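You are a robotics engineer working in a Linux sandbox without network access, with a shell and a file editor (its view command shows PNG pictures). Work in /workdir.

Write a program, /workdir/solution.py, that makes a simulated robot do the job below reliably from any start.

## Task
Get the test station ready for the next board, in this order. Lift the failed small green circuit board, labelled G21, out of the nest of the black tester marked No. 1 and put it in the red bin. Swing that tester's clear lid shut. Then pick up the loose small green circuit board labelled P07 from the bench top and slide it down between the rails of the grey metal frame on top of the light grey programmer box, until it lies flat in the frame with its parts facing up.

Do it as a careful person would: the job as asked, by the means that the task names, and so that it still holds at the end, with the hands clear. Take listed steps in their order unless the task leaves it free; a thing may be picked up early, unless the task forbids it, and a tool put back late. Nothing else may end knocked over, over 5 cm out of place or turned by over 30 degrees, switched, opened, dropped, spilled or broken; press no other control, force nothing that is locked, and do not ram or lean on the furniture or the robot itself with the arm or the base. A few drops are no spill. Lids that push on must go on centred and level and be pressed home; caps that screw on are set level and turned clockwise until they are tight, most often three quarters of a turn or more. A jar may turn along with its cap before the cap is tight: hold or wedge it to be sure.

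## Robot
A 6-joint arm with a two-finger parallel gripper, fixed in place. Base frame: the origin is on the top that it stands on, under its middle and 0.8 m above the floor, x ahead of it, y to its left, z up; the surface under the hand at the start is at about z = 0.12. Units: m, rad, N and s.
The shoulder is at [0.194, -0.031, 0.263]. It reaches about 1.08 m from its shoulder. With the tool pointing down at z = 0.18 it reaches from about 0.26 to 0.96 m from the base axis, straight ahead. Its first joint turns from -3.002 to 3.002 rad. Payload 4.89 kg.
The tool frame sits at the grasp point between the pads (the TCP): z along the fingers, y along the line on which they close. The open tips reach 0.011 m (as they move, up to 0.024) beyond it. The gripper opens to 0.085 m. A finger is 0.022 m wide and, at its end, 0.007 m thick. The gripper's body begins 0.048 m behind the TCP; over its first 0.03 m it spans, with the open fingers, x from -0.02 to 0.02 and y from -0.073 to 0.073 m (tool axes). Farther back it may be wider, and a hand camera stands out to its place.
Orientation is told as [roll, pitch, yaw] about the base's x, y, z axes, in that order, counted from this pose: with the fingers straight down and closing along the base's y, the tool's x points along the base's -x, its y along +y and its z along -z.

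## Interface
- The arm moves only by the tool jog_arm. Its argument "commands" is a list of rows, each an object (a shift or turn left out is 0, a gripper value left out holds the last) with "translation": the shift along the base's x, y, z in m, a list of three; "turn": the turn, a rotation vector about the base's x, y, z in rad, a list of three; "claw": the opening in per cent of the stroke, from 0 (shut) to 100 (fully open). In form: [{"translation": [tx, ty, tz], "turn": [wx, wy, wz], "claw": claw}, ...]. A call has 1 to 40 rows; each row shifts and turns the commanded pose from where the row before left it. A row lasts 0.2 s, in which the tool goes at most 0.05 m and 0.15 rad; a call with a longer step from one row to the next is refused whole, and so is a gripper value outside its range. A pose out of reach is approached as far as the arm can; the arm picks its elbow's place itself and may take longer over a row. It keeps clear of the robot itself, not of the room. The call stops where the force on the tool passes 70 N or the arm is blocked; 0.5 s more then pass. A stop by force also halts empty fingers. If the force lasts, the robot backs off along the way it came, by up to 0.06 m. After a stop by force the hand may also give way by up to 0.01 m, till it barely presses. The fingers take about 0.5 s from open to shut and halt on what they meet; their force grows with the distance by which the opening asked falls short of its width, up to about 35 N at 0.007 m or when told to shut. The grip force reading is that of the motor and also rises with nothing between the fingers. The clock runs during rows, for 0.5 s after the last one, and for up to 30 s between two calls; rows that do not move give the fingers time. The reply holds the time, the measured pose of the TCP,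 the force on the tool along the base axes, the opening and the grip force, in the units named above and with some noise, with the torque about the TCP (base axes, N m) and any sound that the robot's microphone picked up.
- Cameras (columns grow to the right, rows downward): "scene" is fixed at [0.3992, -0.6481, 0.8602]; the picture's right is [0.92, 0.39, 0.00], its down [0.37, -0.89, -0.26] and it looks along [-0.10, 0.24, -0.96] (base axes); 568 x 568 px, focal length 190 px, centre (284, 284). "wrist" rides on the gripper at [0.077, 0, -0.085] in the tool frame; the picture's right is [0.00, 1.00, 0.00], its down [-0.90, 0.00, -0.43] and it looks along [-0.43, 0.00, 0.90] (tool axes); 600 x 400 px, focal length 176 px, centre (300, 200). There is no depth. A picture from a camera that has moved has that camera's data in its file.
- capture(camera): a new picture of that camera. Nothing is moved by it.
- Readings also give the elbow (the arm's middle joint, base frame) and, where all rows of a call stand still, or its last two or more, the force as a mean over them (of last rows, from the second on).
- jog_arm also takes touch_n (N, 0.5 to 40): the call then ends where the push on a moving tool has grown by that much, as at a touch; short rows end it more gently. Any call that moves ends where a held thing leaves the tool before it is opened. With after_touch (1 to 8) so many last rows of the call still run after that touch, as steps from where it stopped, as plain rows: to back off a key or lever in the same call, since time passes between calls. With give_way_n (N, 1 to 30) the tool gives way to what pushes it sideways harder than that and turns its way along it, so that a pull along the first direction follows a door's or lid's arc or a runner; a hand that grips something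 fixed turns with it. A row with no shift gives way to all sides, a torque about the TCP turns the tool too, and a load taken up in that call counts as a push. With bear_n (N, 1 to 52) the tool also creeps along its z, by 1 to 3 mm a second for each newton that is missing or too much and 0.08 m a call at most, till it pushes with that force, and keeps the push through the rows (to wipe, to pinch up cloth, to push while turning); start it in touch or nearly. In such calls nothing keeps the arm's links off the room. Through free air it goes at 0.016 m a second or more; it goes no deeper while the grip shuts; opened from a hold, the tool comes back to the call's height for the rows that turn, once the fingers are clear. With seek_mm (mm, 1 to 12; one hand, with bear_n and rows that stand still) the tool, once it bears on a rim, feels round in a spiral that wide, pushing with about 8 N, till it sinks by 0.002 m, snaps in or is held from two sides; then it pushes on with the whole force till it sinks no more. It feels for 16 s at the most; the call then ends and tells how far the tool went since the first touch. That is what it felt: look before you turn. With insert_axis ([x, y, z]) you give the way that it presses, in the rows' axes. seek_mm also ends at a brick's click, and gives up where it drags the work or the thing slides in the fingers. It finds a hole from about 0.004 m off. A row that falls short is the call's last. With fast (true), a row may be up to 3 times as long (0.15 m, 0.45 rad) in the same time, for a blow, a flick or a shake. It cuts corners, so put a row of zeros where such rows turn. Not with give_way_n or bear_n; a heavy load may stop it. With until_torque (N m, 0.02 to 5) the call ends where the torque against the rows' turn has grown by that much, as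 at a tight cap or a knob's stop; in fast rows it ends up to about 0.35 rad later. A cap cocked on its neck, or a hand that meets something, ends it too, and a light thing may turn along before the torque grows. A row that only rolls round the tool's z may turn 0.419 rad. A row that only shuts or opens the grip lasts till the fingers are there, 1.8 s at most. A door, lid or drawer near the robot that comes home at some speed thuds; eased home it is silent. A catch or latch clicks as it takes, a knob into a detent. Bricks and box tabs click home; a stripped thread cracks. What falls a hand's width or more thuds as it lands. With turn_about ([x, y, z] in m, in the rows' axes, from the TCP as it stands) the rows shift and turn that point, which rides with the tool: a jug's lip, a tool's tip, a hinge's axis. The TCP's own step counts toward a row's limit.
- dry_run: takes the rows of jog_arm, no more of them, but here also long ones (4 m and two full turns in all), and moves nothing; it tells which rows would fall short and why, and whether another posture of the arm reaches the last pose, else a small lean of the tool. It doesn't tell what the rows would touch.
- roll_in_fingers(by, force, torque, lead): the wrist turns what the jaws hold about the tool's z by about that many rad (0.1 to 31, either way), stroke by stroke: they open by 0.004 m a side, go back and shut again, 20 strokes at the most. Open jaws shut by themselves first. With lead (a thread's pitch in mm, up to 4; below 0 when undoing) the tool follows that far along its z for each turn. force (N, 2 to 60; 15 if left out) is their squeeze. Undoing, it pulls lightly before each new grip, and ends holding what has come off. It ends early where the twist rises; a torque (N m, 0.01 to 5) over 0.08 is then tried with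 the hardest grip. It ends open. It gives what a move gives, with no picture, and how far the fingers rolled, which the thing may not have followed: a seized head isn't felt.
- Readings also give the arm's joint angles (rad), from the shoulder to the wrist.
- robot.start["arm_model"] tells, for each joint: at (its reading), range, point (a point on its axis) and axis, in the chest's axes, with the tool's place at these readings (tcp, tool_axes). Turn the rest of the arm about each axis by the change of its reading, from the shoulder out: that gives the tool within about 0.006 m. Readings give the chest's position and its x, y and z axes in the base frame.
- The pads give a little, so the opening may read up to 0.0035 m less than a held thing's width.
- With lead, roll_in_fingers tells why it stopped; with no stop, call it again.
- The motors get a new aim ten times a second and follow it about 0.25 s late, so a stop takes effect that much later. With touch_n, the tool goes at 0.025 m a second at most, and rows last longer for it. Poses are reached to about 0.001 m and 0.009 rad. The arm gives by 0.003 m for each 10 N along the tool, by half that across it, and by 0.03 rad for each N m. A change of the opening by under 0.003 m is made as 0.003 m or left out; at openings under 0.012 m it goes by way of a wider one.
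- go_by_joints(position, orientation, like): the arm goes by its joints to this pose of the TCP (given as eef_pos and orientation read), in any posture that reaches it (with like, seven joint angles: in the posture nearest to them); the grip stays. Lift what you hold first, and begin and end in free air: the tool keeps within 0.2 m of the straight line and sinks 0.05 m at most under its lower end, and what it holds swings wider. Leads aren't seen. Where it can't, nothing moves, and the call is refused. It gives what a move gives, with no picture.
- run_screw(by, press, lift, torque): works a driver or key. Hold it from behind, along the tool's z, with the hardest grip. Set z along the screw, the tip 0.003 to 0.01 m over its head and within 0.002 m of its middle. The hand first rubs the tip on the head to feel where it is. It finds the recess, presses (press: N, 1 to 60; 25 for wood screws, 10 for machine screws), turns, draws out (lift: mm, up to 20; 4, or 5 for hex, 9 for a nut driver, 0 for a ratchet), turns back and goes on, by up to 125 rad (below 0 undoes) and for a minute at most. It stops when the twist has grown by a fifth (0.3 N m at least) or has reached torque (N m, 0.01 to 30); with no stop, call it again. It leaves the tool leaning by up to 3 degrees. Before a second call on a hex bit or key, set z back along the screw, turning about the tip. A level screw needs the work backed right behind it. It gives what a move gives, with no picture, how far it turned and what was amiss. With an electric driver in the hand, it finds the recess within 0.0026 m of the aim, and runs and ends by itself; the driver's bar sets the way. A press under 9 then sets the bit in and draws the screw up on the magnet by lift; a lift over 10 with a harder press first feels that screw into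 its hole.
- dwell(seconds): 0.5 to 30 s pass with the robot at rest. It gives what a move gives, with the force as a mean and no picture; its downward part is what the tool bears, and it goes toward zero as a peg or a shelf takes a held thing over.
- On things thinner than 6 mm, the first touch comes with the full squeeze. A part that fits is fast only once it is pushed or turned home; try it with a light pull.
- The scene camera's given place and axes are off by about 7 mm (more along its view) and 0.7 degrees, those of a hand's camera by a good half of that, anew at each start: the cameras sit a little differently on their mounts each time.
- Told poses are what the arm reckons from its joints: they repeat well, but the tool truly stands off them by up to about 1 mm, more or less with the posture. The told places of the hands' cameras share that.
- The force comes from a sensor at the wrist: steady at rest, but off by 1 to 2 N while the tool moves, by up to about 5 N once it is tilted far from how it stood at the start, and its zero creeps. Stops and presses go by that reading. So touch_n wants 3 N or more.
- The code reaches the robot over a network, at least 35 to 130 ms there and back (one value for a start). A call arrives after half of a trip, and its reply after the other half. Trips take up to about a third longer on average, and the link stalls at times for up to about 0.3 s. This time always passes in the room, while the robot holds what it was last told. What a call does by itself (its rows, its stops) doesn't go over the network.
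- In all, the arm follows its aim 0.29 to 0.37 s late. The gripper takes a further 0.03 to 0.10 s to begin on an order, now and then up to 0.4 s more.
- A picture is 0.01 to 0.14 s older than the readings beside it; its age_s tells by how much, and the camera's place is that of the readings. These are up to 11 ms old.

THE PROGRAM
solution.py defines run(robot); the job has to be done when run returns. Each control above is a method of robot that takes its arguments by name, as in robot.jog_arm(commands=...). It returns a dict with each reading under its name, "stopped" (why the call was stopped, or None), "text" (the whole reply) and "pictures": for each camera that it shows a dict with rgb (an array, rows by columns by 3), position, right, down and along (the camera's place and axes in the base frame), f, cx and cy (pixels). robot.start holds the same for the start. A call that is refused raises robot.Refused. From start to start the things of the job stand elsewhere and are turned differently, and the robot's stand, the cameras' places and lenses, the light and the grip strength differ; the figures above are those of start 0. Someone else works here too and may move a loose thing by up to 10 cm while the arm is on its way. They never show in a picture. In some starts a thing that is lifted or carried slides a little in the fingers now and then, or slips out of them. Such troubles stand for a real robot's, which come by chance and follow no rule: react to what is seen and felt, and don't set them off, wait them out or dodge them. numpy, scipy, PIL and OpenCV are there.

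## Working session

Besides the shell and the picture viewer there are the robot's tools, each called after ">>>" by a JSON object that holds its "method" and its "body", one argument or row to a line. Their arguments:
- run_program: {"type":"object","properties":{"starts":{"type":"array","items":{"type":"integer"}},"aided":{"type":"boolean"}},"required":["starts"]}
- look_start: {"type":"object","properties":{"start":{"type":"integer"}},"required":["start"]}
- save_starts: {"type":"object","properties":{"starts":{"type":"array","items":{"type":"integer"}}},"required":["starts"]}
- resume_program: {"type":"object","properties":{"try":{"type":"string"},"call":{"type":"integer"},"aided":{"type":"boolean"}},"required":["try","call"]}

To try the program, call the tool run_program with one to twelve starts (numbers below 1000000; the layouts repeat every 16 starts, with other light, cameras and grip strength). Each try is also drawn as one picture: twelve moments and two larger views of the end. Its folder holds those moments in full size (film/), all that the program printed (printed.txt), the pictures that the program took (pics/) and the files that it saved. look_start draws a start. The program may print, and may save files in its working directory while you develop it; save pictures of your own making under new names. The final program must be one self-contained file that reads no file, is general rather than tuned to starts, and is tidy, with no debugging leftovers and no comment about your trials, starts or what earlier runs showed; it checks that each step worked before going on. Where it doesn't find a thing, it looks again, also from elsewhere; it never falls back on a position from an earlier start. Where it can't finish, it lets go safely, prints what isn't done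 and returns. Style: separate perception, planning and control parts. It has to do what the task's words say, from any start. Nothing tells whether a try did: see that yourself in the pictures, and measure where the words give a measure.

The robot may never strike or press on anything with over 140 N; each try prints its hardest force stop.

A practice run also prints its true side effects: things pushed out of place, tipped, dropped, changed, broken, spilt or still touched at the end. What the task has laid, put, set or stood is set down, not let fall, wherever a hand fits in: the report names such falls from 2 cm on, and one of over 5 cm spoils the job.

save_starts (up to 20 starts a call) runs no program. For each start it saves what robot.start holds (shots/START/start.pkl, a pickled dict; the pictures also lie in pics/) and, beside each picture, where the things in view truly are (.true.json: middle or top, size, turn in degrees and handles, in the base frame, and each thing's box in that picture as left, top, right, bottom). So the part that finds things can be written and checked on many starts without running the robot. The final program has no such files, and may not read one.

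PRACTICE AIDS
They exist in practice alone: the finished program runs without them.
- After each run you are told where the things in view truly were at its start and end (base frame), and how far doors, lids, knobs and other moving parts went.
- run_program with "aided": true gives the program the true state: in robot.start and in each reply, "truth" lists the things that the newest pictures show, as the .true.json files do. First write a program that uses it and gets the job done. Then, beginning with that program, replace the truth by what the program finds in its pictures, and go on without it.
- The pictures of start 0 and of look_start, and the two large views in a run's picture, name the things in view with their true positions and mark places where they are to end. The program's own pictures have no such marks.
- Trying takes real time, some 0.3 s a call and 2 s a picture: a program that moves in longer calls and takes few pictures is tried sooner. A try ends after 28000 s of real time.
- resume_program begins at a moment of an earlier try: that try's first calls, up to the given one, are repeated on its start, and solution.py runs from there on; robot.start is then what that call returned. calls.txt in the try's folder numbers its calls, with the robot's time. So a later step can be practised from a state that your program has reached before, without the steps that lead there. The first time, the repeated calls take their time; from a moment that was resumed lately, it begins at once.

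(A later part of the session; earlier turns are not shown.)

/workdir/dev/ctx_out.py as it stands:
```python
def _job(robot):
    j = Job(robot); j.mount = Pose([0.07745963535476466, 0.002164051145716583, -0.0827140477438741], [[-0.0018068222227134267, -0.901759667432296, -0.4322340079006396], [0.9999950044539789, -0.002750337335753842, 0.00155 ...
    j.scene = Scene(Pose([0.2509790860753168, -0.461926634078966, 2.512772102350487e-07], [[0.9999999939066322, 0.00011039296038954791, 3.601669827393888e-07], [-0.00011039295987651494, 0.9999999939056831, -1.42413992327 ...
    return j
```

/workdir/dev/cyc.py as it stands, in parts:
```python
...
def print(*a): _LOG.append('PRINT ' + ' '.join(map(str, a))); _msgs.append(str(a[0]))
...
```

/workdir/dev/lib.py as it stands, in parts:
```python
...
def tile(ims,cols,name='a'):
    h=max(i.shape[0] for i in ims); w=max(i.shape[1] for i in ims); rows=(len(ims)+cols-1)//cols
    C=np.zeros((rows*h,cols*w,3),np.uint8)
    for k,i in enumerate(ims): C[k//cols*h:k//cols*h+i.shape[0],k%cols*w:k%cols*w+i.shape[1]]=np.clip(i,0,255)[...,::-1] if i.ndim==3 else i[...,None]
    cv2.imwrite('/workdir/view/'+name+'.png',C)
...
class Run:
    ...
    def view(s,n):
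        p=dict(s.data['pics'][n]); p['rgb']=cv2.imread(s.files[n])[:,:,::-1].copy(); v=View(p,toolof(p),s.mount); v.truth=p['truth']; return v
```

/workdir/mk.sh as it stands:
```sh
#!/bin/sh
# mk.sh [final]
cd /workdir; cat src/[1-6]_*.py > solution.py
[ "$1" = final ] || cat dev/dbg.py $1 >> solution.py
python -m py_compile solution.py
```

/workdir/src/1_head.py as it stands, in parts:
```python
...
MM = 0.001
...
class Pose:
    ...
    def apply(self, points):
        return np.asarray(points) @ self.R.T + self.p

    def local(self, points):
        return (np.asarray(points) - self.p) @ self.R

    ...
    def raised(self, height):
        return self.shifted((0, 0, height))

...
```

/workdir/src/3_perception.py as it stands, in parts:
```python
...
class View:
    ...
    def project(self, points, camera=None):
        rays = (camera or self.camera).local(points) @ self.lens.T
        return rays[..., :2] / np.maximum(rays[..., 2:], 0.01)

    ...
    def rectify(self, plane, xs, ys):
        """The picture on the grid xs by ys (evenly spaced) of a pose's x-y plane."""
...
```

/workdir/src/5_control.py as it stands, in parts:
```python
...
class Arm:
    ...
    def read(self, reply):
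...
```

```bash
cd /workdir && cat dev/dbg.py && cat dev/cyc.py && cat dev/ed.py && cat x.sh && cat dev/lib.py && ./mk.sh && ls runs | tail -5
```

```text
# ==== development wrapper ====
import functools as _ft, time as _time, sys as _sys
_LOG = []; _PICS = {}; _JOB = []
import pickle as _pk
def _sp(v):
    if isinstance(v, Pose): return '<%.4f %.4f %.4f yaw %.1f tilt %.1f>' % (*v.p, v.yaw / DEG, v.tilt / DEG)
    if isinstance(v, Sighting): return 'S%d%s' % (len(v.points), _sp(v.pose))
    if isinstance(v, View): return 'view'
    if isinstance(v, Board): return ('F' if v.side is BOARD else 'B') + _sp(v.pose)
    if isinstance(v, np.ndarray): return np.array2string(v, precision=4, suppress_small=True) if v.size < 10 else 'arr'
    if isinstance(v, (float, np.floating)): return '%.4f' % v
    if isinstance(v, (list, tuple)): return '[' + ', '.join(_sp(x) for x in v[-2:]) + ']' + (str(len(v)) if len(v) > 2 else '')
    return str(v)[:40] if not callable(v) and not isinstance(v, (Job, Arm, Scene, Drawing)) else '.'
def _trace(owner, name):
    f = owner[name] if isinstance(owner, dict) else getattr(owner, name)
    @_ft.wraps(f)
    def g(*a, **k):
        try: r = f(*a, **k)
        except Trouble as e:
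            _LOG.append(f'{name} RAISED {e}'); raise
        _LOG.append(f'{name}({", ".join(_sp(x) for x in a if _sp(x) not in (".", "view"))}) -> {_sp(r)}'); return r
    if isinstance(owner, dict): owner[name] = g
    else: setattr(owner, name, g)
for _n in ('calibrate', 'sight_programmer', 'sight_board', 'sight_held_board', 'find_bin', 'read_label'): _trace(globals(), _n)
for _n in ('find_tester', 'pick', 'put_in_bin', 'put_in_frame', 'take_handle', 'swing_and_latch', 'seated', 'find_board', 'slide', 'turn_over'): _trace(Job, _n)
_trace(Arm, 'feel')
class _Spy:
    def __init__(s, r): s._r = r; s.start = r.start; s.Refused = r.Refused; s.n = 0; s.pics = 0; s.last = r.start
    def __getattr__(s, name):
        f = getattr(s._r, name)
        def g(**k):
            rep = f(**k); s.n += 1
            if name == 'capture': _PICS[s.n] = dict(rep['pictures'][k['camera']], eef=s.last['eef_pos'], ori=s.last['orientation'], truth=rep.get('truth'))
            if 'eef_pos' in rep: s.last = rep
            if name == 'dry_run':
                if 'would fall short' in rep['text']: _LOG.append(f'  #{s.n} dry n={len(k["commands"])} ' + rep['text'].replace('\n', ' ')[:110])
            elif name == 'capture':
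                s.pics += 1
                _LOG.append(f'  #{s.n} pic ' + ' '.join('%s %s %s %s' % (t['name'][:1], t['centre'], t.get('yaw'), t.get('tilt') or '') for t in rep.get('truth') or [] if t['name'] in ('circuit board', 'reject bin') and t['centre'][2] < 0.41))
            else:
                _LOG.append(f'  #{s.n} t={rep["time"]:.1f} n={len(k.get("commands", []))} {rep["eef_pos"]} {[round(x / DEG) for x in rep["orientation"]]} F{rep["force"]} op {rep["opening"]} ' + (rep['stopped'] or '')[:150] + ' '.join(l for l in rep['text'].split('\n') if 'heard' in l))
            return rep
        return g
_init = Job.__init__
def _keep(s, r): _JOB.append(s); _init(s, r)
Job.__init__ = _keep
_run, _print = run, print
def print(*a):
    _LOG.append('PRINT ' + ' '.join(map(str, a))); _print(*a)
def run(robot):
    try: _run(_Spy(robot))
    finally:
        open('log.txt', 'w').write('\n'.join(_LOG) + '\n')
        j = _JOB[0]; pr = lambda P: P and (P.p, P.R)
        for p in _PICS.values(): p.pop('rgb')
        _pk.dump(dict(pics=_PICS, mount=pr(j.mount), programmer=pr(j.scene.programmer), tester=pr(j.scene.tester), bin=pr(j.scene.bin)), open('data.pkl', 'wb'))
import random as _rnd
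class _Stop(BaseException): pass
_C = dict(left=None, limit=10**9, truth=None, rng=_rnd.Random())
_spy_get = _Spy.__getattr__
def _stress(s, name):
    g = _spy_get(s, name)
    def h(**k):
        if s.n > _C['limit']: raise _Stop()
        j = _JOB[0] if _JOB else None
        if name == 'jog_arm' and _C['left'] is not None and j.arm.held and 'translation' in k['commands'][0]:
            rows = k['commands']
            if 'touch_n' in k: _C['left'] = 0; del k['touch_n']; rows = [dict(translation=[0, 0, 0])]
            i = _C['left']
            if i < len(rows):
                k['commands'] = rows[:i] + [dict(rows[i], claw=76)] + rows[i + 1:i + 3] + [dict(claw=76)] * (len(rows) < 38)
                _C['left'] = None; _LOG.append(f'DROP row {i} of {len(rows)}'); _C['truth'] = 'want'
            else: _C['left'] -= len(rows)
        rep = g(**k)
        if name == 'capture' and _C['truth'] == 'want':
            near = [t for t in rep.get('truth') or [] if t['name'] == 'circuit board' and t['centre'][2] < 0.41]
            if near:
                t = min(near, key=lambda t: np.hypot(*(np.array(t['centre'][:2]) - j.arm.pose.p[:2])))
                _C['truth'] = f"{(_C['frame'].local(t['centre']) * 1000).round().astype(int).tolist()} tilt {t.get('tilt') or 0}"
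        return rep
    return h
_Spy.__getattr__ = _stress
_msgs = []
def print(*a): _LOG.append('PRINT ' + ' '.join(map(str, a))); _msgs.append(str(a[0]))
def _cycles(robot, name, count, lo, hi):
    j = Job(robot); a = j.arm; j.survey(); j.scene.lid_shut = False
    _C['frame'] = j.scene.tester if name == FAILED else j.scene.programmer
    if name == NEXT: j.travel(tool_pose((*BENCH_VIEWS[2], 0.32)))
    home = j.find_board(name).pose
    real = j.put_in_bin if name == FAILED else j.put_in_frame
    out = []
    for c in range(count):
        row = _C['left'] = _C['rng'].randint(lo, hi); _C['limit'] = robot.n + 230; n0 = robot.n; _msgs.clear(); done = []; k0 = len(_LOG)
        _LOG.append(f'CYCLE {c}')
        def put():
            if _C['left'] is not None or (name == NEXT and j.boards[name].side is BOARD_BACK): return real()
            if j.boards[name].side is BOARD_BACK: j.lay_on_programmer(); raise _Stop('face down G21 recovered')
            tool = home @ a.held.inverse()
            if not j.travel(tool.raised(0.03)): raise _Stop('no way home')
            j.set_down(name, tool); a.guide([a.pose, a.pose.raised(0.05)]); done.append(1)
        res = 'ok'
        try: j.deliver(name, put, lambda b: bool(done) or (j.seated(b) if name == NEXT else j.scene.in_bin(b.pose.p)))
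        except (Trouble, _Stop) as e: res = 'FAIL ' + str(e)
        if res == 'ok' and not done: res = 'arrived'
        acts = ''.join(l[0] for l in _LOG[k0:] if l.startswith(('slide(', 'turn_over(')))
        out.append(f'#{n0} r{row} {_C["truth"]} {robot.n - n0}c {acts} {[m[5:32] for m in _msgs if "slipped" not in m] or ""} {res}')
        if res != 'ok': break
    _print('\n'.join(out))
def sub(p,*pairs):
    s=open(p).read()
    for a,b in pairs:
        assert s.count(a)==1,(p,a,s.count(a))
        s=s.replace(a,b)
    open(p,'w').write(s)
def between(p,a,b,new):
    s=open(p).read(); i=s.index(a); j=s.index(b,i) if b else len(s)
    open(p,'w').write(s[:i]+new+s[j:])
H,M,P,PL,C,J=['/workdir/src/'+f for f in '1_head.py 2_models.py 3_perception.py 4_planning.py 5_control.py 6_job.py'.split()]
#!/bin/sh
# x.sh RUN xN : experiment build with the calibration of RUN
cd /workdir; python dev/ctx.py $1 > dev/ctx_out.py; cat src/[1-6]_*.py dev/dbg.py dev/ctx_out.py dev/$2.py > solution.py; python -m py_compile solution.py
import sys,pickle,time,json,glob,re
exec(''.join(open(f).read() for f in sorted(glob.glob('/workdir/src/[1-6]_*.py'))))
np.set_printoptions(precision=4,suppress=True,linewidth=200)
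def sp(P): return P and f'<{P.p} yaw {P.yaw/DEG:.1f} tilt {P.tilt/DEG:.1f}>'
def loadpic(f):
    if f.endswith('.pkl'): return pickle.load(open(f,'rb'))
    d=json.load(open(f.replace('.png','.json'))); d['rgb']=cv2.imread(f)[:,:,::-1].copy(); return d
def tile(ims,cols,name='a'):
    h=max(i.shape[0] for i in ims); w=max(i.shape[1] for i in ims); rows=(len(ims)+cols-1)//cols
    C=np.zeros((rows*h,cols*w,3),np.uint8)
    for k,i in enumerate(ims): C[k//cols*h:k//cols*h+i.shape[0],k%cols*w:k%cols*w+i.shape[1]]=np.clip(i,0,255)[...,::-1] if i.ndim==3 else i[...,None]
    cv2.imwrite('/workdir/view/'+name+'.png',C)
def toolof(p): return Pose(p['eef'],Rotation.from_euler('xyz',p['ori']).as_matrix()@TOOL_DOWN)
class Run:
    def __init__(s,d):
        s.d=f'/workdir/runs/{d}/'; s.data=pickle.load(open(s.d+'data.pkl','rb')); P=lambda k:s.data[k] and Pose(*s.data[k])
        s.mount=P('mount'); s.scene=Scene(P('programmer'),P('tester'),P('bin')); s.ids=list(s.data['pics'])
        s.files=dict(zip(s.ids,[f for f in sorted(glob.glob(s.d+'pics/*_wrist.png')) if '/000_' not in f]))
    def view(s,n):
        p=dict(s.data['pics'][n]); p['rgb']=cv2.imread(s.files[n])[:,:,::-1].copy(); v=View(p,toolof(p),s.mount); v.truth=p['truth']; return v
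018_start16
019_start17
019_start18
019_start19
019_start20
```

>>> {"method": "run_program", "body": {
  "starts": [27,30,31,32,33,34]
}}

```text
start 27: the program ran to its end; ended at 169 s after 121 calls; force stops 0; side effects: none; picture: runs/020_start27/film.png
truly, at the start (base frame, m): circuit board middle [0.114, -0.778, 0.147], turned 180.0 degrees; reject bin middle [0.324, -0.049, 0.063], turned -39.0 degrees; far tester lid middle [0.3, -0.777, 0.202], turned to 128.0 degrees (shut 0.0, open 128.0); circuit board middle [0.37, -0.253, 0.005], turned 180.0 degrees; programmer nest top [0.251, -0.512, 0.204], turned -90.0 degrees
truly, at the end (base frame, m): circuit board middle [0.338, -0.03, 0.009], turned -128.0 degrees; reject bin middle [0.324, -0.049, 0.063], turned -39.0 degrees; far tester lid middle [0.133, -0.777, 0.169], turned to -0.0 degrees (shut 0.0, open 128.0); circuit board middle [0.25, -0.513, 0.209], turned -90.0 degrees; programmer nest top [0.251, -0.512, 0.204], turned -90.0 degrees; far tester probe nest middle [0.125, -0.766, 0.129], slid to -0.0 (shut 0.0, open 0.004); thing middle [0.43, -0.373, 0.028], turned 180.0 degrees; tray clamp pad middle [0.232, -0.951, 0.439], slid to -0.0 (shut 0.0, open 0.02); thing middle [0.485, -0.373, 0.028], turned 180.0 degrees
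truly, parts that move: far tester lid turns from 0 (shut) to 128 (open) degrees: 128 at the start, -0 to 128 on the way, -0 at the end; programmer power switch turns from 0 (shut) to 90 (open) degrees: 90 at the start, 90 to 90 on the way, 90 at the end; programmer write button slides from 0 (shut) to 4 (open) mm: -0 at the start, -0 to -0 on the way, -0 at the end; far tester probe nest slides from 0 (shut) to 4 (open) mm: -0 at the start, -0 to -0 on the way, -0 at the end; turner jaw switch turns from 0 (shut) to 90 (open) degrees: 0 at the start, 0 to 0 on the way, 0 at the end; far tester power switch turns from 0 (shut) to 90 (open) degrees: 90 at the start, 90 to 90 on the way, 90 at the end; tray clamp pad slides from 0 (shut) to 20 (open) mm: -0 at the start, -0 to -0 on the way, -0 at the end; near tester lid turns from 0 (shut) to 128 (open) degrees: 128 at the start, 128 to 128 on the way, 128 at the end
P07: the board slipped out of the fingers
The job is done.

start 30: the program ran to its end; ended at 148 s after 99 calls; force stops 0; side effects: none; picture: runs/020_start30/film.png
truly, at the start (base frame, m): circuit board middle [0.114, -0.728, 0.147], turned 180.0 degrees; reject bin middle [0.477, 0.068, 0.063], turned 118.0 degrees; far tester lid middle [0.3, -0.727, 0.202], turned to 128.0 degrees (shut 0.0, open 128.0); circuit board middle [0.37, -0.206, 0.005], turned 180.0 degrees; programmer nest top [0.251, -0.462, 0.204], turned -90.0 degrees; programmer power switch middle [0.235, -0.266, 0.103], turned to 90.0 degrees (shut 0.0, open 90.0)
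truly, at the end (base frame, m): circuit board middle [0.484, 0.061, 0.009], turned 29.0 degrees; reject bin middle [0.477, 0.068, 0.063], turned 118.0 degrees; far tester lid middle [0.134, -0.727, 0.169], turned to -0.0 degrees (shut 0.0, open 128.0); circuit board middle [0.25, -0.462, 0.209], turned -89.0 degrees; programmer nest top [0.251, -0.462, 0.204], turned -90.0 degrees; far tester probe nest middle [0.125, -0.716, 0.129], slid to -0.0 (shut 0.0, open 0.004); thing middle [0.375, -0.322, 0.028], turned 180.0 degrees; thing middle [0.43, -0.322, 0.028], turned 180.0 degrees
truly, parts that move: far tester lid turns from 0 (shut) to 128 (open) degrees: 128 at the start, -0 to 128 on the way, -0 at the end; programmer power switch turns from 0 (shut) to 90 (open) degrees: 90 at the start, 90 to 90 on the way, 90 at the end; far tester probe nest slides from 0 (shut) to 4 (open) mm: -0 at the start, -0 to -0 on the way, -0 at the end; programmer write button slides from 0 (shut) to 4 (open) mm: -0 at the start, -0 to -0 on the way, -0 at the end; far tester power switch turns from 0 (shut) to 90 (open) degrees: 90 at the start, 90 to 90 on the way, 90 at the end; near tester lid turns from 0 (shut) to 128 (open) degrees: 128 at the start, 128 to 128 on the way, 128 at the end; near tester probe nest slides from 0 (shut) to 4 (open) mm: -0 at the start, -0 to -0 on the way, -0 at the end; far tester start button slides from 0 (shut) to 4 (open) mm: -0 at the start, -0 to -0 on the way, -0 at the end
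The job is done.

start 31: the program ran to its end; ended at 145 s after 97 calls; force stops 0; side effects: none; picture: runs/020_start31/film.png
truly, at the start (base frame, m): circuit board middle [0.164, -0.728, 0.147], turned 180.0 degrees; reject bin middle [0.57, 0.092, 0.063], turned 24.0 degrees; far tester lid middle [0.35, -0.727, 0.202], turned to 128.0 degrees (shut 0.0, open 128.0); circuit board middle [0.42, -0.23, 0.005], turned 180.0 degrees; programmer nest top [0.301, -0.462, 0.204], turned -90.0 degrees; programmer power switch middle [0.285, -0.266, 0.103], turned to 90.0 degrees (shut 0.0, open 90.0); programmer write button middle [0.195, -0.271, 0.103], slid to -0.0 (shut 0.0, open 0.004)
truly, at the end (base frame, m): circuit board middle [0.566, 0.089, 0.009], turned -65.0 degrees; reject bin middle [0.57, 0.092, 0.063], turned 24.0 degrees; far tester lid middle [0.184, -0.727, 0.169], turned to -0.0 degrees (shut 0.0, open 128.0); circuit board middle [0.302, -0.462, 0.209], turned -89.0 degrees; programmer nest top [0.301, -0.462, 0.204], turned -90.0 degrees; far tester probe nest middle [0.175, -0.716, 0.129], slid to -0.0 (shut 0.0, open 0.004); thing middle [0.48, -0.322, 0.028], turned 180.0 degrees; tray clamp pad middle [0.282, -0.901, 0.439], slid to -0.0 (shut 0.0, open 0.02)
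truly, parts that move: far tester lid turns from 0 (shut) to 128 (open) degrees: 128 at the start, -0 to 128 on the way, -0 at the end; programmer power switch turns from 0 (shut) to 90 (open) degrees: 90 at the start, 90 to 90 on the way, 90 at the end; programmer write button slides from 0 (shut) to 4 (open) mm: -0 at the start, -0 to -0 on the way, -0 at the end; far tester probe nest slides from 0 (shut) to 4 (open) mm: -0 at the start, -0 to -0 on the way, -0 at the end; tray clamp pad slides from 0 (shut) to 20 (open) mm: -0 at the start, -0 to -0 on the way, -0 at the end; far tester power switch turns from 0 (shut) to 90 (open) degrees: 90 at the start, 90 to 90 on the way, 90 at the end; near tester lid turns from 0 (shut) to 128 (open) degrees: 128 at the start, 128 to 128 on the way, 128 at the end; near tester probe nest slides from 0 (shut) to 4 (open) mm: -0 at the start, -0 to -0 on the way, -0 at the end
The job is done.

start 32: the program ran to its end; ended at 145 s after 97 calls; force stops 0; side effects: none; picture: runs/020_start32/film.png
truly, at the start (base frame, m): circuit board middle [0.164, -0.728, 0.147], turned 180.0 degrees; reject bin middle [0.461, 0.007, 0.063], turned 64.0 degrees; far tester lid middle [0.35, -0.727, 0.202], turned to 128.0 degrees (shut 0.0, open 128.0); circuit board middle [0.436, -0.177, 0.005], turned -26.0 degrees; programmer nest top [0.301, -0.462, 0.204], turned -90.0 degrees; tray clamp pad middle [0.282, -0.901, 0.439], slid to -0.0 (shut 0.0, open 0.02); far tester probe nest middle [0.175, -0.716, 0.129], slid to -0.0 (shut 0.0, open 0.004)
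truly, at the end (base frame, m): circuit board middle [0.461, -0.001, 0.009], turned -25.0 degrees; reject bin middle [0.461, 0.007, 0.063], turned 64.0 degrees; far tester lid middle [0.183, -0.727, 0.169], turned to -0.0 degrees (shut 0.0, open 128.0); circuit board middle [0.301, -0.462, 0.209], turned -90.0 degrees; programmer nest top [0.301, -0.462, 0.204], turned -90.0 degrees; far tester probe nest middle [0.175, -0.716, 0.129], slid to -0.0 (shut 0.0, open 0.004); thing middle [0.48, -0.323, 0.028], turned 180.0 degrees; tray clamp pad middle [0.282, -0.901, 0.439], slid to -0.0 (shut 0.0, open 0.02)
truly, parts that move: far tester lid turns from 0 (shut) to 128 (open) degrees: 128 at the start, -0 to 128 on the way, -0 at the end; tray clamp pad slides from 0 (shut) to 20 (open) mm: -0 at the start, -0 to -0 on the way, -0 at the end; far tester probe nest slides from 0 (shut) to 4 (open) mm: -0 at the start, -0 to -0 on the way, -0 at the end; far tester power switch turns from 0 (shut) to 90 (open) degrees: 90 at the start, 90 to 90 on the way, 90 at the end; programmer power switch turns from 0 (shut) to 90 (open) degrees: 90 at the start, 90 to 90 on the way, 90 at the end; near tester lid turns from 0 (shut) to 128 (open) degrees: 128 at the start, 128 to 128 on the way, 128 at the end; near tester probe nest slides from 0 (shut) to 4 (open) mm: -0 at the start, -0 to -0 on the way, -0 at the end; far tester start button slides from 0 (shut) to 4 (open) mm: -0 at the start, -0 to -0 on the way, -0 at the end
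The job is done.

start 33: the program ran to its end; ended at 210 s after 136 calls; force stops 0; side effects: board g was dropped, not set down; circuit board was let fall 12 cm into its place; picture: runs/020_start33/film.png
truly, at the start (base frame, m): circuit board middle [0.064, -0.778, 0.147], turned 180.0 degrees; reject bin middle [0.455, -0.003, 0.063], turned -38.0 degrees; far tester lid middle [0.25, -0.777, 0.202], turned to 128.0 degrees (shut 0.0, open 128.0); circuit board middle [0.305, -0.236, 0.005], turned -87.0 degrees; programmer nest top [0.201, -0.512, 0.204], turned -90.0 degrees
truly, at the end (base frame, m): circuit board middle [0.173, -0.78, 0.127], turned -110.0 degrees; reject bin middle [0.455, -0.003, 0.063], turned -38.0 degrees; far tester lid middle [0.25, -0.777, 0.202], turned to 128.0 degrees (shut 0.0, open 128.0); circuit board middle [0.305, -0.236, 0.005], turned -87.0 degrees; programmer nest top [0.201, -0.512, 0.204], turned -90.0 degrees; near tester lid middle [0.44, 0.313, 0.202], turned to 128.0 degrees (shut 0.0, open 128.0); near tester probe nest middle [0.265, 0.324, 0.129], slid to -0.0 (shut 0.0, open 0.004); near tester power switch middle [0.116, 0.277, 0.136], turned to 90.0 degrees (shut 0.0, open 90.0); marker pen middle [0.49, 0.333, 0.009], turned -100.0 degrees
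truly, parts that move: far tester lid turns from 0 (shut) to 128 (open) degrees: 128 at the start, 128 to 128 on the way, 128 at the end; programmer power switch turns from 0 (shut) to 90 (open) degrees: 90 at the start, 90 to 90 on the way, 90 at the end; programmer write button slides from 0 (shut) to 4 (open) mm: -0 at the start, -0 to -0 on the way, -0 at the end; far tester probe nest slides from 0 (shut) to 4 (open) mm: -0 at the start, -0 to -0 on the way, -0 at the end; far tester power switch turns from 0 (shut) to 90 (open) degrees: 90 at the start, 90 to 90 on the way, 90 at the end; tray clamp pad slides from 0 (shut) to 20 (open) mm: -0 at the start, -0 to -0 on the way, -0 at the end; near tester lid turns from 0 (shut) to 128 (open) degrees: 128 at the start, 128 to 128 on the way, 128 at the end; far tester start button slides from 0 (shut) to 4 (open) mm: -0 at the start, -0 to -0 on the way, -0 at the end
G21: the board slipped out of the fingers
Stopped: board G21 was not found. Not done: put board G21 in the red bin; shut the tester's lid; put board P07 in the programmer.

start 34: the program ran to its end; ended at 145 s after 96 calls; force stops 0; side effects: none; picture: runs/020_start34/film.png
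truly, at the start (base frame, m): circuit board middle [0.164, -0.728, 0.147], turned 180.0 degrees; reject bin middle [0.309, 0.074, 0.063], turned 14.0 degrees; far tester lid middle [0.35, -0.727, 0.202], turned to 128.0 degrees (shut 0.0, open 128.0); circuit board middle [0.42, -0.197, 0.005], turned -87.0 degrees; programmer nest top [0.301, -0.462, 0.204], turned -90.0 degrees; programmer power switch middle [0.285, -0.266, 0.103], turned to 90.0 degrees (shut 0.0, open 90.0)
truly, at the end (base frame, m): circuit board middle [0.3, 0.096, 0.009], turned -75.0 degrees; reject bin middle [0.309, 0.074, 0.063], turned 14.0 degrees; far tester lid middle [0.184, -0.727, 0.169], turned to -0.0 degrees (shut 0.0, open 128.0); circuit board middle [0.3, -0.462, 0.209], turned -90.0 degrees; programmer nest top [0.301, -0.462, 0.204], turned -90.0 degrees; far tester probe nest middle [0.175, -0.716, 0.129], slid to -0.0 (shut 0.0, open 0.004); thing middle [0.48, -0.322, 0.028], turned 180.0 degrees; tray clamp pad middle [0.282, -0.901, 0.439], slid to -0.0 (shut 0.0, open 0.02)
truly, parts that move: far tester lid turns from 0 (shut) to 128 (open) degrees: 128 at the start, -0 to 128 on the way, -0 at the end; programmer power switch turns from 0 (shut) to 90 (open) degrees: 90 at the start, 90 to 90 on the way, 90 at the end; far tester probe nest slides from 0 (shut) to 4 (open) mm: -0 at the start, -0 to 0.2 on the way, -0 at the end; tray clamp pad slides from 0 (shut) to 20 (open) mm: -0 at the start, -0 to -0 on the way, -0 at the end; programmer write button slides from 0 (shut) to 4 (open) mm: -0 at the start, -0 to -0 on the way, -0 at the end; far tester power switch turns from 0 (shut) to 90 (open) degrees: 90 at the start, 90 to 90 on the way, 90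 at the end; near tester probe nest slides from 0 (shut) to 4 (open) mm: -0 at the start, -0 to -0 on the way, -0 at the end; near tester lid turns from 0 (shut) to 128 (open) degrees: 128 at the start, 128 to 128 on the way, 128 at the end
The job is done.
```

```bash
cd /workdir && grep -n "" runs/020_start33/log.txt | sed -n '38,110p' | cut -c1-220
```

```text
38:  #34 t=44.8 n=1 [0.066, -0.7574, 0.1832] [0, -12, -90] F[0.5, 0.2, 0.7] op 0.0672 
39:  #35 t=47.2 n=9 [0.0653, -0.7576, 0.1579] [0, -12, -90] F[0.4, -0.8, 0.1] op 0.0672 
40:feel(<0.0657 -0.7577 0.1581 yaw -90.3 tilt 168.0>) -> 0.0005
41:  #36 t=48.1 n=1 [0.0655, -0.7577, 0.1614] [0, -12, -90] F[0.4, -0.7, -0.4] op 0.0672 
42:  #37 t=49.7 n=1 [0.0654, -0.7576, 0.1618] [0, -12, -90] F[0.8, -0.3, -0.2] op 0.056 
43:  #38 t=51.4 n=5 [0.0655, -0.7575, 0.1865] [0, -12, -90] F[0.2, -0.9, -0.3] op 0.056 
44:  #39 pic 
45:sight_held_board(<0.0658 -0.7777 0.1667 yaw 179.7 tilt 0.0>) -> <0.0656 -0.7774 0.1670 yaw 179.7 tilt 0.3>
46:pick(G21) -> True
47:  #41 t=53.5 n=5 [0.0748, -0.6678, 0.1802] [0, -12, -90] F[0.9, -0.5, 0.2] op 0.056 
48:  #43 t=55.5 n=10 [0.126, -0.522, 0.2596] [0, -12, -90] F[0.3, -0.7, 0.6] op 0.0488 stopped in row 7: the held thing left the tool; the commanded pose is now the measured one
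49:put_in_bin RAISED the board slipped out of the fingers
50:PRINT G21: the board slipped out of the fingers
51:  #44 t=56.3 n=1 [0.1259, -0.5218, 0.2636] [0, -12, -90] F[-0.3, -0.7, -0.6] op 0.0488 
52:  #45 t=57.4 n=1 [0.1259, -0.5218, 0.2635] [0, -12, -90] F[-0.2, -0.6, -0.6] op 0.0608 
53:  #46 t=58.6 n=3 [0.126, -0.522, 0.3141] [0, -12, -90] F[-0.5, -0.3, -0.5] op 0.0608 
54:  #47 pic 
55:sight_board(F<0.1261 -0.5420 0.2000 yaw 179.7 tilt 0.0>) -> None
56:sight_board(F<0.2855 -0.5034 0.0920 yaw -171.0 tilt 0.0>) -> None
57:sight_board(F<0.0455 -0.6804 0.1320 yaw -162.0 tilt 0.0>) -> None
58:sight_board(F<0.1805 -0.5214 0.2040 yaw -63.0 tilt 0.0>) -> None
59:sight_board(F<0.2315 -0.4404 0.2120 yaw 153.0 tilt 0.0>) -> None
60:sight_board(F<0.3035 -0.6924 0.2750 yaw 171.0 tilt 0.0>) -> None
61:sight_board(F<0.1745 -0.5754 0.2000 yaw -90.0 tilt 0.0>) -> None
62:  #49 t=62.0 n=5 [0.1254, -0.6093, 0.2994] [0, 0, -90] F[0.3, -0.3, 0.7] op 0.0608 
63:  #50 pic 
64:sight_board(F<0.1261 -0.5420 0.2000 yaw 179.7 tilt 0.0>) -> None
65:sight_board(F<0.3836 -0.7700 0.0000 yaw -9.0 tilt 0.0>) -> None
66:sight_board(F<0.3056 -0.4430 0.0920 yaw -153.0 tilt 0.0>) -> None
67:sight_board(F<0.3866 -0.5960 0.1800 yaw 81.0 tilt 0.0>) -> None
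68:sight_board(F<0.1796 -0.5420 0.2120 yaw -63.0 tilt 0.0>) -> None
69:sight_board(F<0.0596 -0.6380 0.1210 yaw -171.0 tilt 0.0>) -> None
70:sight_board(F<0.1496 -0.6440 0.1210 yaw -81.0 tilt 0.0>) -> None
71:sight_board(B<-0.1024 -0.4070 0.0000 yaw 9.0 tilt 0.0>) -> None
72:  #52 t=65.6 n=5 [0.142, -0.528, 0.2998] [0, 0, -90] F[-0.9, -0.4, 0.3] op 0.0608 
73:  #53 pic 
74:sight_board(F<0.1261 -0.5420 0.2000 yaw 179.7 tilt 0.0>) -> None
75:sight_board(F<0.1812 -0.5205 0.2040 yaw -63.0 tilt 0.0>) -> None
76:sight_board(F<0.2142 -0.4545 0.2120 yaw -162.0 tilt 0.0>) -> None
77:sight_board(F<0.4032 -0.3855 0.0600 yaw 117.0 tilt 0.0>) -> None
78:sight_board(F<0.1812 -0.6675 0.2300 yaw -162.0 tilt 0.0>) -> None
79:sight_board(F<0.0282 -0.2505 0.0000 yaw 18.0 tilt 0.0>) -> None
80:sight_board(F<0.0672 -0.2505 0.0000 yaw 18.0 tilt 0.0>) -> None
81:sight_board(B<0.2112 -0.3405 0.2000 yaw -90.0 tilt 0.0>) -> None
82:  #55 t=69.7 n=7 [0.0641, -0.7114, 0.2604] [0, 0, -90] F[-0.2, -0.3, 0.8] op 0.0608 
83:  #56 pic 
84:sight_board(F<-0.2027 -0.6259 0.1210 yaw -81.0 tilt 0.0>) -> None
85:sight_board(F<-0.0497 -0.5029 0.0000 yaw 117.0 tilt 0.0>) -> None
86:sight_board(F<0.0913 -0.6109 0.1210 yaw -153.0 tilt 0.0>) -> None
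87:sight_board(F<-0.0977 -0.7219 0.1210 yaw -18.0 tilt 0.0>) -> None
88:sight_board(F<0.2203 -0.8569 0.2300 yaw 144.0 tilt 0.0>) -> None
89:sight_board(F<0.2323 -0.6139 0.0000 yaw 108.0 tilt 0.0>) -> None
90:  #58 t=73.2 n=6 [0.0651, -0.8429, 0.2599] [0, 0, -90] F[-0.4, -0.2, 0.6] op 0.0608 
91:  #59 pic 
92:sight_board(F<-0.1177 -0.7214 0.1210 yaw 153.0 tilt 0.0>) -> None
93:sight_board(F<0.0593 -1.0394 0.0000 yaw -54.0 tilt 0.0>) -> None
94:sight_board(F<0.2513 -0.9224 0.0000 yaw 126.0 tilt 0.0>) -> None
95:sight_board(F<-0.0067 -0.6914 0.1210 yaw -162.0 tilt 0.0>) -> None
96:sight_board(F<-0.0907 -0.7934 0.1500 yaw -144.0 tilt 0.0>) -> None
97:sight_board(F<0.1733 -0.7154 0.1210 yaw 99.0 tilt 0.0>) -> None
98:  #61 t=77.0 n=6 [-0.0659, -0.7613, 0.26] [0, 0, -90] F[0.0, -0.7, 0.4] op 0.0608 
99:  #62 pic 
100:sight_board(F<0.1863 -0.8646 0.2300 yaw 153.0 tilt 0.0>) -> None
101:sight_board(F<-0.3117 -0.6876 0.0000 yaw 27.0 tilt 0.0>) -> None
102:sight_board(F<-0.2127 -0.9606 0.0000 yaw -99.0 tilt 0.0>) -> None
103:sight_board(F<-0.0297 -0.8256 0.1210 yaw -63.0 tilt 0.0>) -> None
104:sight_board(F<0.1053 -0.6096 0.1210 yaw -162.0 tilt 0.0>) -> None
105:sight_board(F<0.1473 -0.7686 0.1210 yaw 108.0 tilt 0.0>) -> None
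106:  #64 t=83.2 n=19 [0.4323, -0.4915, 0.2599] [0, 0, -1] F[0.3, -0.4, 0.7] op 0.0608 
107:  #65 pic 
108:sight_board(F<0.3050 -0.2357 0.0000 yaw -90.0 tilt 0.0>) -> F<0.3055 -0.2374 -0.0000 yaw -87.5 tilt 0.0>
109:read_label(<0.3055 -0.2374 -0.0000 yaw -87.5 tilt 0.0>, [G21, P07]) -> P07
110:sight_board(F<0.4700 -0.2747 0.0000 yaw 54.0 tilt 0.0>) -> None
```

View /workdir/runs/020_start33/film.png

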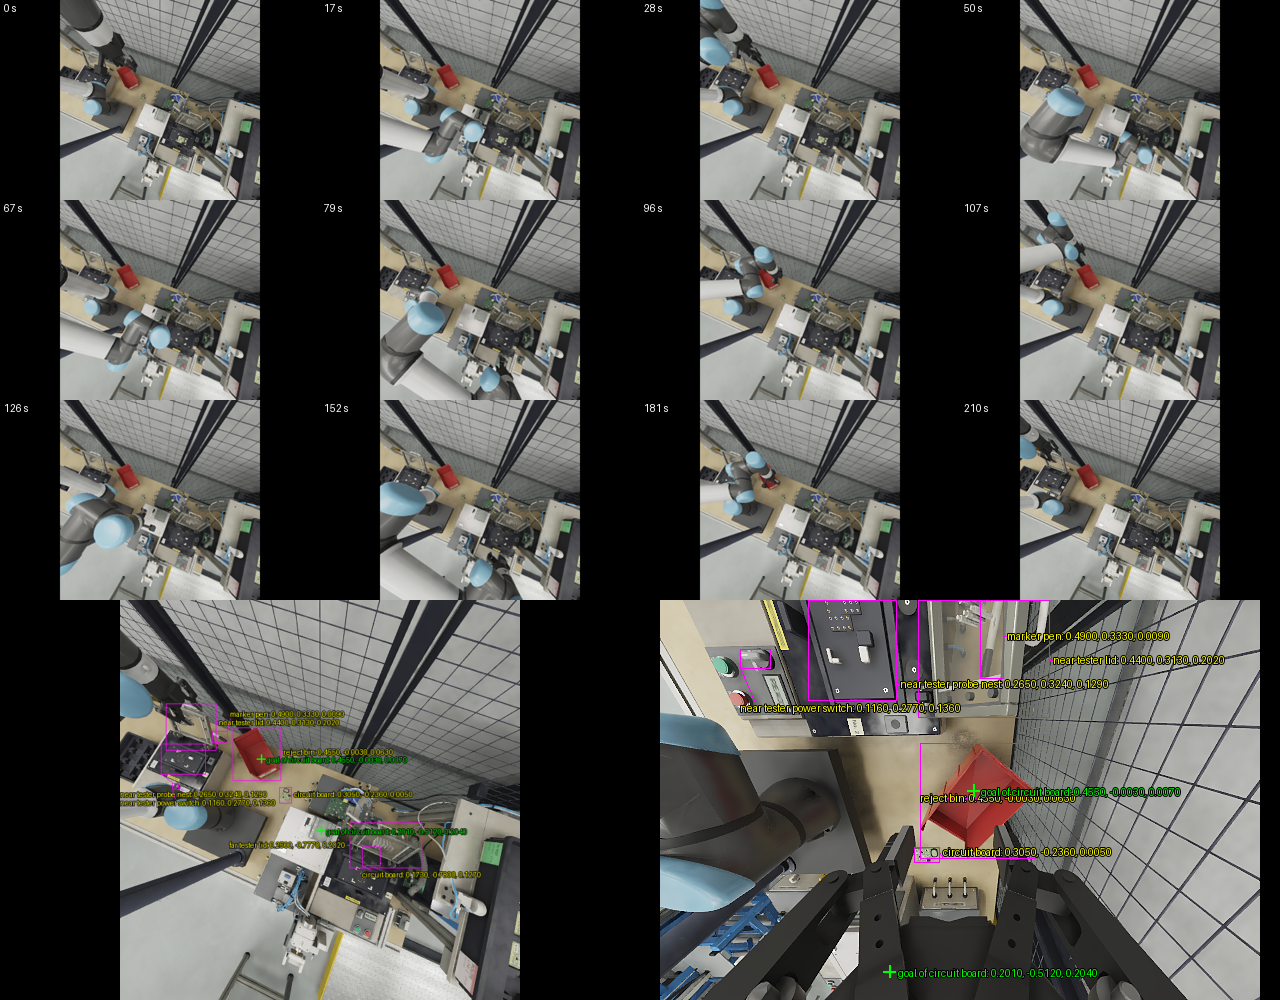

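```bash
cd /workdir && cat > /tmp/v.py <<'E'
exec(open('/workdir/dev/lib.py').read())
r=Run('020_start33'); print(r.ids)
ims=[]
for n in (47,50,56,59):
    v=r.view(n); u=v.project(np.array([0.173,-0.78,0.127])); im=v.rgb.copy(); cv2.circle(im,tuple(int(x) for x in u),30,(255,0,255),1); ims.append(im); print(n,u)
tile(ims,2)
E
python /tmp/v.py; sed -n 40,47p runs/020_start33/calls.txt | cut -c1-400
```

```text
[1, 4, 7, 10, 13, 16, 19, 22, 25, 26, 31, 33, 39, 47, 50, 53, 56, 59, 62, 65, 68, 71, 74, 77, 80, 83, 86, 89, 92, 98, 101, 108, 111, 114, 117, 123, 126, 129, 132, 135]
47 [318.8679 252.393 ]
50 [322.6682 258.3284]
56 [369.1394 225.2936]
59 [385.8166 132.7467]
40 51.8 s dry_run
41 53.5 s jog_arm
42 53.6 s dry_run
43 55.5 s jog_arm
44 56.3 s jog_arm
45 57.4 s jog_arm
46 58.6 s jog_arm
47 58.8 s capture
```

View /workdir/view/a.png

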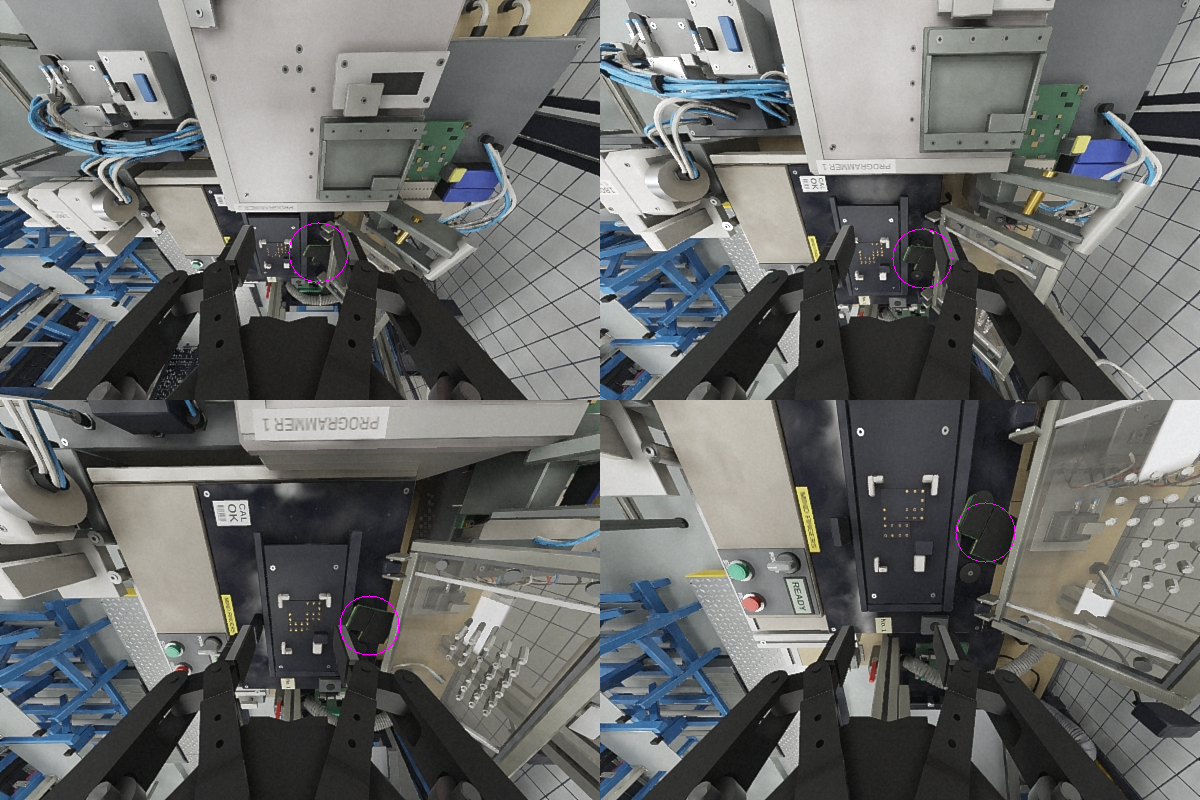

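```bash
cd /workdir && for f in runs/*/log.txt; do if grep -q "held thing left" $f && ! grep -q "DROP" $f; then echo "== $f"; grep -B1 "held thing left" $f | grep -v '^--' | cut -c1-150; fi; done; ls runs | tr '\n' ' '
```

```text
== runs/012_start4/log.txt
  #39 t=54.7 n=11 [0.161, -0.4014, 0.2549] [0, -11, -91] F[-0.9, -0.3, -0.7] op 0.056 
  #41 t=59.6 n=26 [0.3402, 0.0142, 0.2553] [6, 4, 42] F[0.8, 0.7, -0.5] op 0.0492 stopped in row 21: the held thing left the tool; the commanded pose 
== runs/017_start4/log.txt
  #40 t=55.1 n=12 [0.1512, -0.3867, 0.2553] [0, -12, -90] F[-1.0, 0.3, -0.8] op 0.056 
  #42 t=59.7 n=26 [0.366, -0.0353, 0.255] [0, 3, 30] F[-0.1, 1.2, 0.4] op 0.0496 stopped in row 19: the held thing left the tool; the commanded pose i
pick(P07) -> True
  #107 t=161.5 n=19 [0.3698, -0.2251, 0.2123] [0, 0, -91] F[-0.4, -0.4, 0.0] op 0.0504 stopped in row 5: the held thing left the tool; the commanded p
== runs/017_start8/log.txt
  #80 dry n=19 would fall short: row 2, 3, 4, 5, 6, 7, 8, 9, 10, 11, 12, 13, 14, 15, 16, 17, 18, 19 (row 2: joint 6 at its en
  #82 t=129.9 n=36 [0.3576, -0.2816, 0.2574] [0, 0, -155] F[0.3, 1.1, -0.2] op 0.0491 stopped in row 16: the held thing left the tool; the commanded p
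pick(P07) -> True
  #111 t=165.0 n=28 [0.4013, -0.2174, 0.1687] [0, 0, -166] F[0.1, 0.8, -0.4] op 0.0488 stopped in row 4: the held thing left the tool; the commanded p
pick(P07) -> True
  #130 t=185.8 n=28 [0.3932, -0.2159, 0.2292] [0, 0, -161] F[0.0, 0.7, -0.6] op 0.0504 stopped in row 6: the held thing left the tool; the commanded p
== runs/020_start27/log.txt
  #87 dry n=14 would fall short: row 6, 7, 8, 9, 10, 11, 12, 13, 14 (row 6: joint 6 at its end (1 is at the shoulder); short 
  #89 t=129.6 n=40 [0.3694, -0.2368, 0.16] [0, 0, 47] F[0.0, -0.4, 0.0] op 0.0492 stopped in row 13: the held thing left the tool; the commanded pose 
== runs/020_start33/log.txt
  #41 t=53.5 n=5 [0.0748, -0.6678, 0.1802] [0, -12, -90] F[0.9, -0.5, 0.2] op 0.056 
  #43 t=55.5 n=10 [0.126, -0.522, 0.2596] [0, -12, -90] F[0.3, -0.7, 0.6] op 0.0488 stopped in row 7: the held thing left the tool; the commanded pose
002_start1 003_start0 004_start0 005_start0 006_start3 007_start3 008_start3 009_start0 009_start1 009_start5 009_start6 010_start0 011_start0 012_start1 012_start2 012_start3 012_start4 012_start5 012_start6 013_start4 014_start4 015_start4 016_start4 017_start10 017_start4 017_start6 017_start7 017_start8 017_start9 018_start11 018_start12 018_start13 018_start14 018_start15 018_start16 019_start17 019_start18 019_start19 019_start20 020_start27 020_start30 020_start31 020_start32 020_start33 020_start34 
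```

```bash
cd /workdir && cat dev/t_spot.py; cat dev/cycG.py | tail -3; cat dev/cycP.py | tail -3; cat dev/ctx.py; nproc
```

```text
exec(open('/workdir/dev/lib.py').read())
from multiprocessing import Pool
cv2.setNumThreads(1)
_R={}
def one(a):
    d,n=a; R=_R.setdefault(d,None) or _R.__setitem__(d,Run(d)) or _R[d]; v=R.view(n); out=[]
    tr=[t for t in (v.truth or []) if t['name']=='circuit board' and t['centre'][2]<0.41]
    hit=set(); t0=time.time()
    for g in spot_boards(v,R.scene.height_at):
        nm='F' if g.side is BOARD else 'B'
        k=[i for i,t in enumerate(tr) if np.hypot(*(np.array(t['centre'][:2])-g.pose.p[:2]))<0.025 and ((t.get('tilt') or 0)>90)==(nm=='B')]
        b=sight_board(v,g,R.scene.settled); hit|=set(k)
        dist=np.linalg.norm(v.camera.p-g.pose.p)
        if b:
            lk=search(v,g.side,b.pose,0.002,0)[0]
            if k:
                t=tr[k[0]]; e=(b.pose.apply((0,0,0.005))-t['centre'])*1000
                out.append(f'{d} {n} {nm} TRUE lk={lk:.2f} d={dist:.2f} err {e.round(1)} yaw {wrap(b.pose.yaw-t["yaw"]*DEG)/DEG:.1f} tilt {b.pose.tilt/DEG:.0f}/{t.get("tilt") or 0}')
            else: out.append(f'{d} {n} {nm} FALSE lk={lk:.2f} d={dist:.2f} {sp(b.pose)}')
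        elif k: out.append(f'{d} {n} {nm} UNSEEN d={dist:.2f} {tr[k[0]]["centre"]} {tr[k[0]].get("tilt")} px {v.project(g.pose.p).round()}')
    return out
if __name__=='__main__':
    jobs=[]
    for a in sys.argv[1:]:
        d,lo,hi=a.split(':'); jobs+=[(d,n) for n in Run(d).ids if int(lo)<=n<=int(hi)]
    with Pool() as P:
        for o in P.imap(one,jobs):
            for l in o: print(l)
        if res != 'ok': break
    _print('\n'.join(out))
def _run(robot): _cycles(robot, FAILED, 9, 1, 17)
        if res != 'ok': break
    _print('\n'.join(out))
def _run(robot): _cycles(robot, NEXT, 9, 5, 36)
# usage: ctx.py RUN > dev/ctx_out.py : code that restores the calibration of a run
import sys,pickle,numpy as np
d=pickle.load(open(f'/workdir/runs/{sys.argv[1]}/data.pkl','rb'))
P=lambda k: 'None' if d[k] is None else f'Pose({d[k][0].tolist()}, {d[k][1].tolist()})'
print(f'''def _job(robot):
    j = Job(robot); j.mount = {P('mount')}
    j.scene = Scene({P('programmer')}, {P('tester')}, {P('bin')})
    return j
''')
2
```

```bash
cd /workdir && cat > /tmp/v.py <<'E'
exec(open('/workdir/dev/lib.py').read())
ims=[]
for d in ['019_start17','019_start18','019_start19','019_start20','018_start11','018_start12','018_start13','018_start14','018_start15','018_start16']:
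    try: r=Run(d)
    except Exception as e: print(d,e); continue
    seen={}
    for n in r.ids:
        for t in r.data['pics'][n]['truth'] or []:
            if t['name']=='circuit board' and t['centre'][2]<0.41 and (t.get('tilt') or 0)>20:
                seen.setdefault((tuple((r.scene.tester.local(t['centre'])*1000).round().astype(int).tolist()),t['yaw'],t['tilt']),[]).append(n)
    for k,v in seen.items(): print(d,k,v[:12],len(v))
E
python /tmp/v.py | cut -c1-200 | head -50
```

```text
019_start17 ((8, 146, 129), 123.0, 173) [276, 279, 282, 285, 288, 291, 294, 297, 300, 303, 306, 309] 26
019_start18 ((-8, 121, 133), 29.0, 164) [269, 272, 275, 278, 281, 284, 287, 290, 293, 296, 299, 302] 27
019_start19 ((39, 149, 129), 82.0, 167) [165, 168, 171, 174, 177, 180, 183, 186, 189, 192, 195, 198] 41
019_start20 ((33, 84, 140), 164.0, 176) [136, 139, 142, 145, 148, 151, 154, 157, 160, 163, 166, 169] 25
018_start13 ((123, 762, 9), 63.0, 174) [44, 47, 63, 67, 69, 71, 77, 81, 85, 87, 89, 95] 21
018_start14 ((-52, 85, 134), 17.0, 162) [42, 45, 48, 51, 54, 57, 60, 63, 66, 69, 72, 75] 973
```

```bash
cd /workdir && cat > /tmp/v.py <<'E'
exec(open('/workdir/dev/lib.py').read())
cases=[('019_start17',(8,146,129),270,400),('019_start18',(-8,121,133),265,400),('019_start19',(39,149,129),160,300),('019_start20',(33,84,140),130,300),('018_start14',(-52,85,134),40,110),('020_start33',(109,-2,127),45,136)]
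ims=[]
for d,p,lo,hi in cases:
    r=Run(d); T=r.scene.tester; P=T.apply(np.array(p)*MM)
    c=[]
    for n in r.ids:
        if lo<=n<=hi:
            v=r.view(n); u=v.project(P); 
            if 20<u[0]<580 and 20<u[1]<205 and v.camera.p[1]<r.scene.programmer.p[1]-0.08: c.append((np.linalg.norm(v.camera.p-P),n))
    c.sort(); print(d,[(round(a,2),n) for a,n in c])
    v=r.view(c[0][1])
    xs=np.arange(-130,170,1.0)*MM; ys=np.arange(200,-120,-1.0)*MM
    im=v.rectify(T.raised(0.13),xs,ys)
    b=cv2.GaussianBlur(im,(0,0),2)
    R,G,B=cv2.split(b)
    ims+= [im*2.2, 128+12*(G-B), 128+12*(R-B), 128+12*(G-R)]
tile([cv2.resize(i,None,fx=0.75,fy=0.75) for i in ims[:12]+ims[12:]],8)
E
python /tmp/v.py
```

```text
019_start17 [(np.float64(0.22), 285), (np.float64(0.26), 294), (np.float64(0.28), 327)]
019_start18 [(np.float64(0.21), 278), (np.float64(0.24), 284), (np.float64(0.27), 320), (np.float64(0.3), 329), (np.float64(0.31), 326)]
019_start19 [(np.float64(0.21), 218), (np.float64(0.21), 168), (np.float64(0.21), 221), (np.float64(0.22), 171), (np.float64(0.26), 227), (np.float64(0.27), 260), (np.float64(0.28), 207), (np.float64(0.28), 180), (np.float64(0.28), 263), (np.float64(0.33), 211)]
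019_start20 [(np.float64(0.11), 130), (np.float64(0.21), 145), (np.float64(0.22), 157), (np.float64(0.26), 185), (np.float64(0.29), 200), (np.float64(0.31), 197)]
018_start14 [(np.float64(0.27), 75), (np.float64(0.28), 108)]
020_start33 [(np.float64(0.25), 59), (np.float64(0.32), 101), (np.float64(0.34), 62), (np.float64(0.34), 98)]
```

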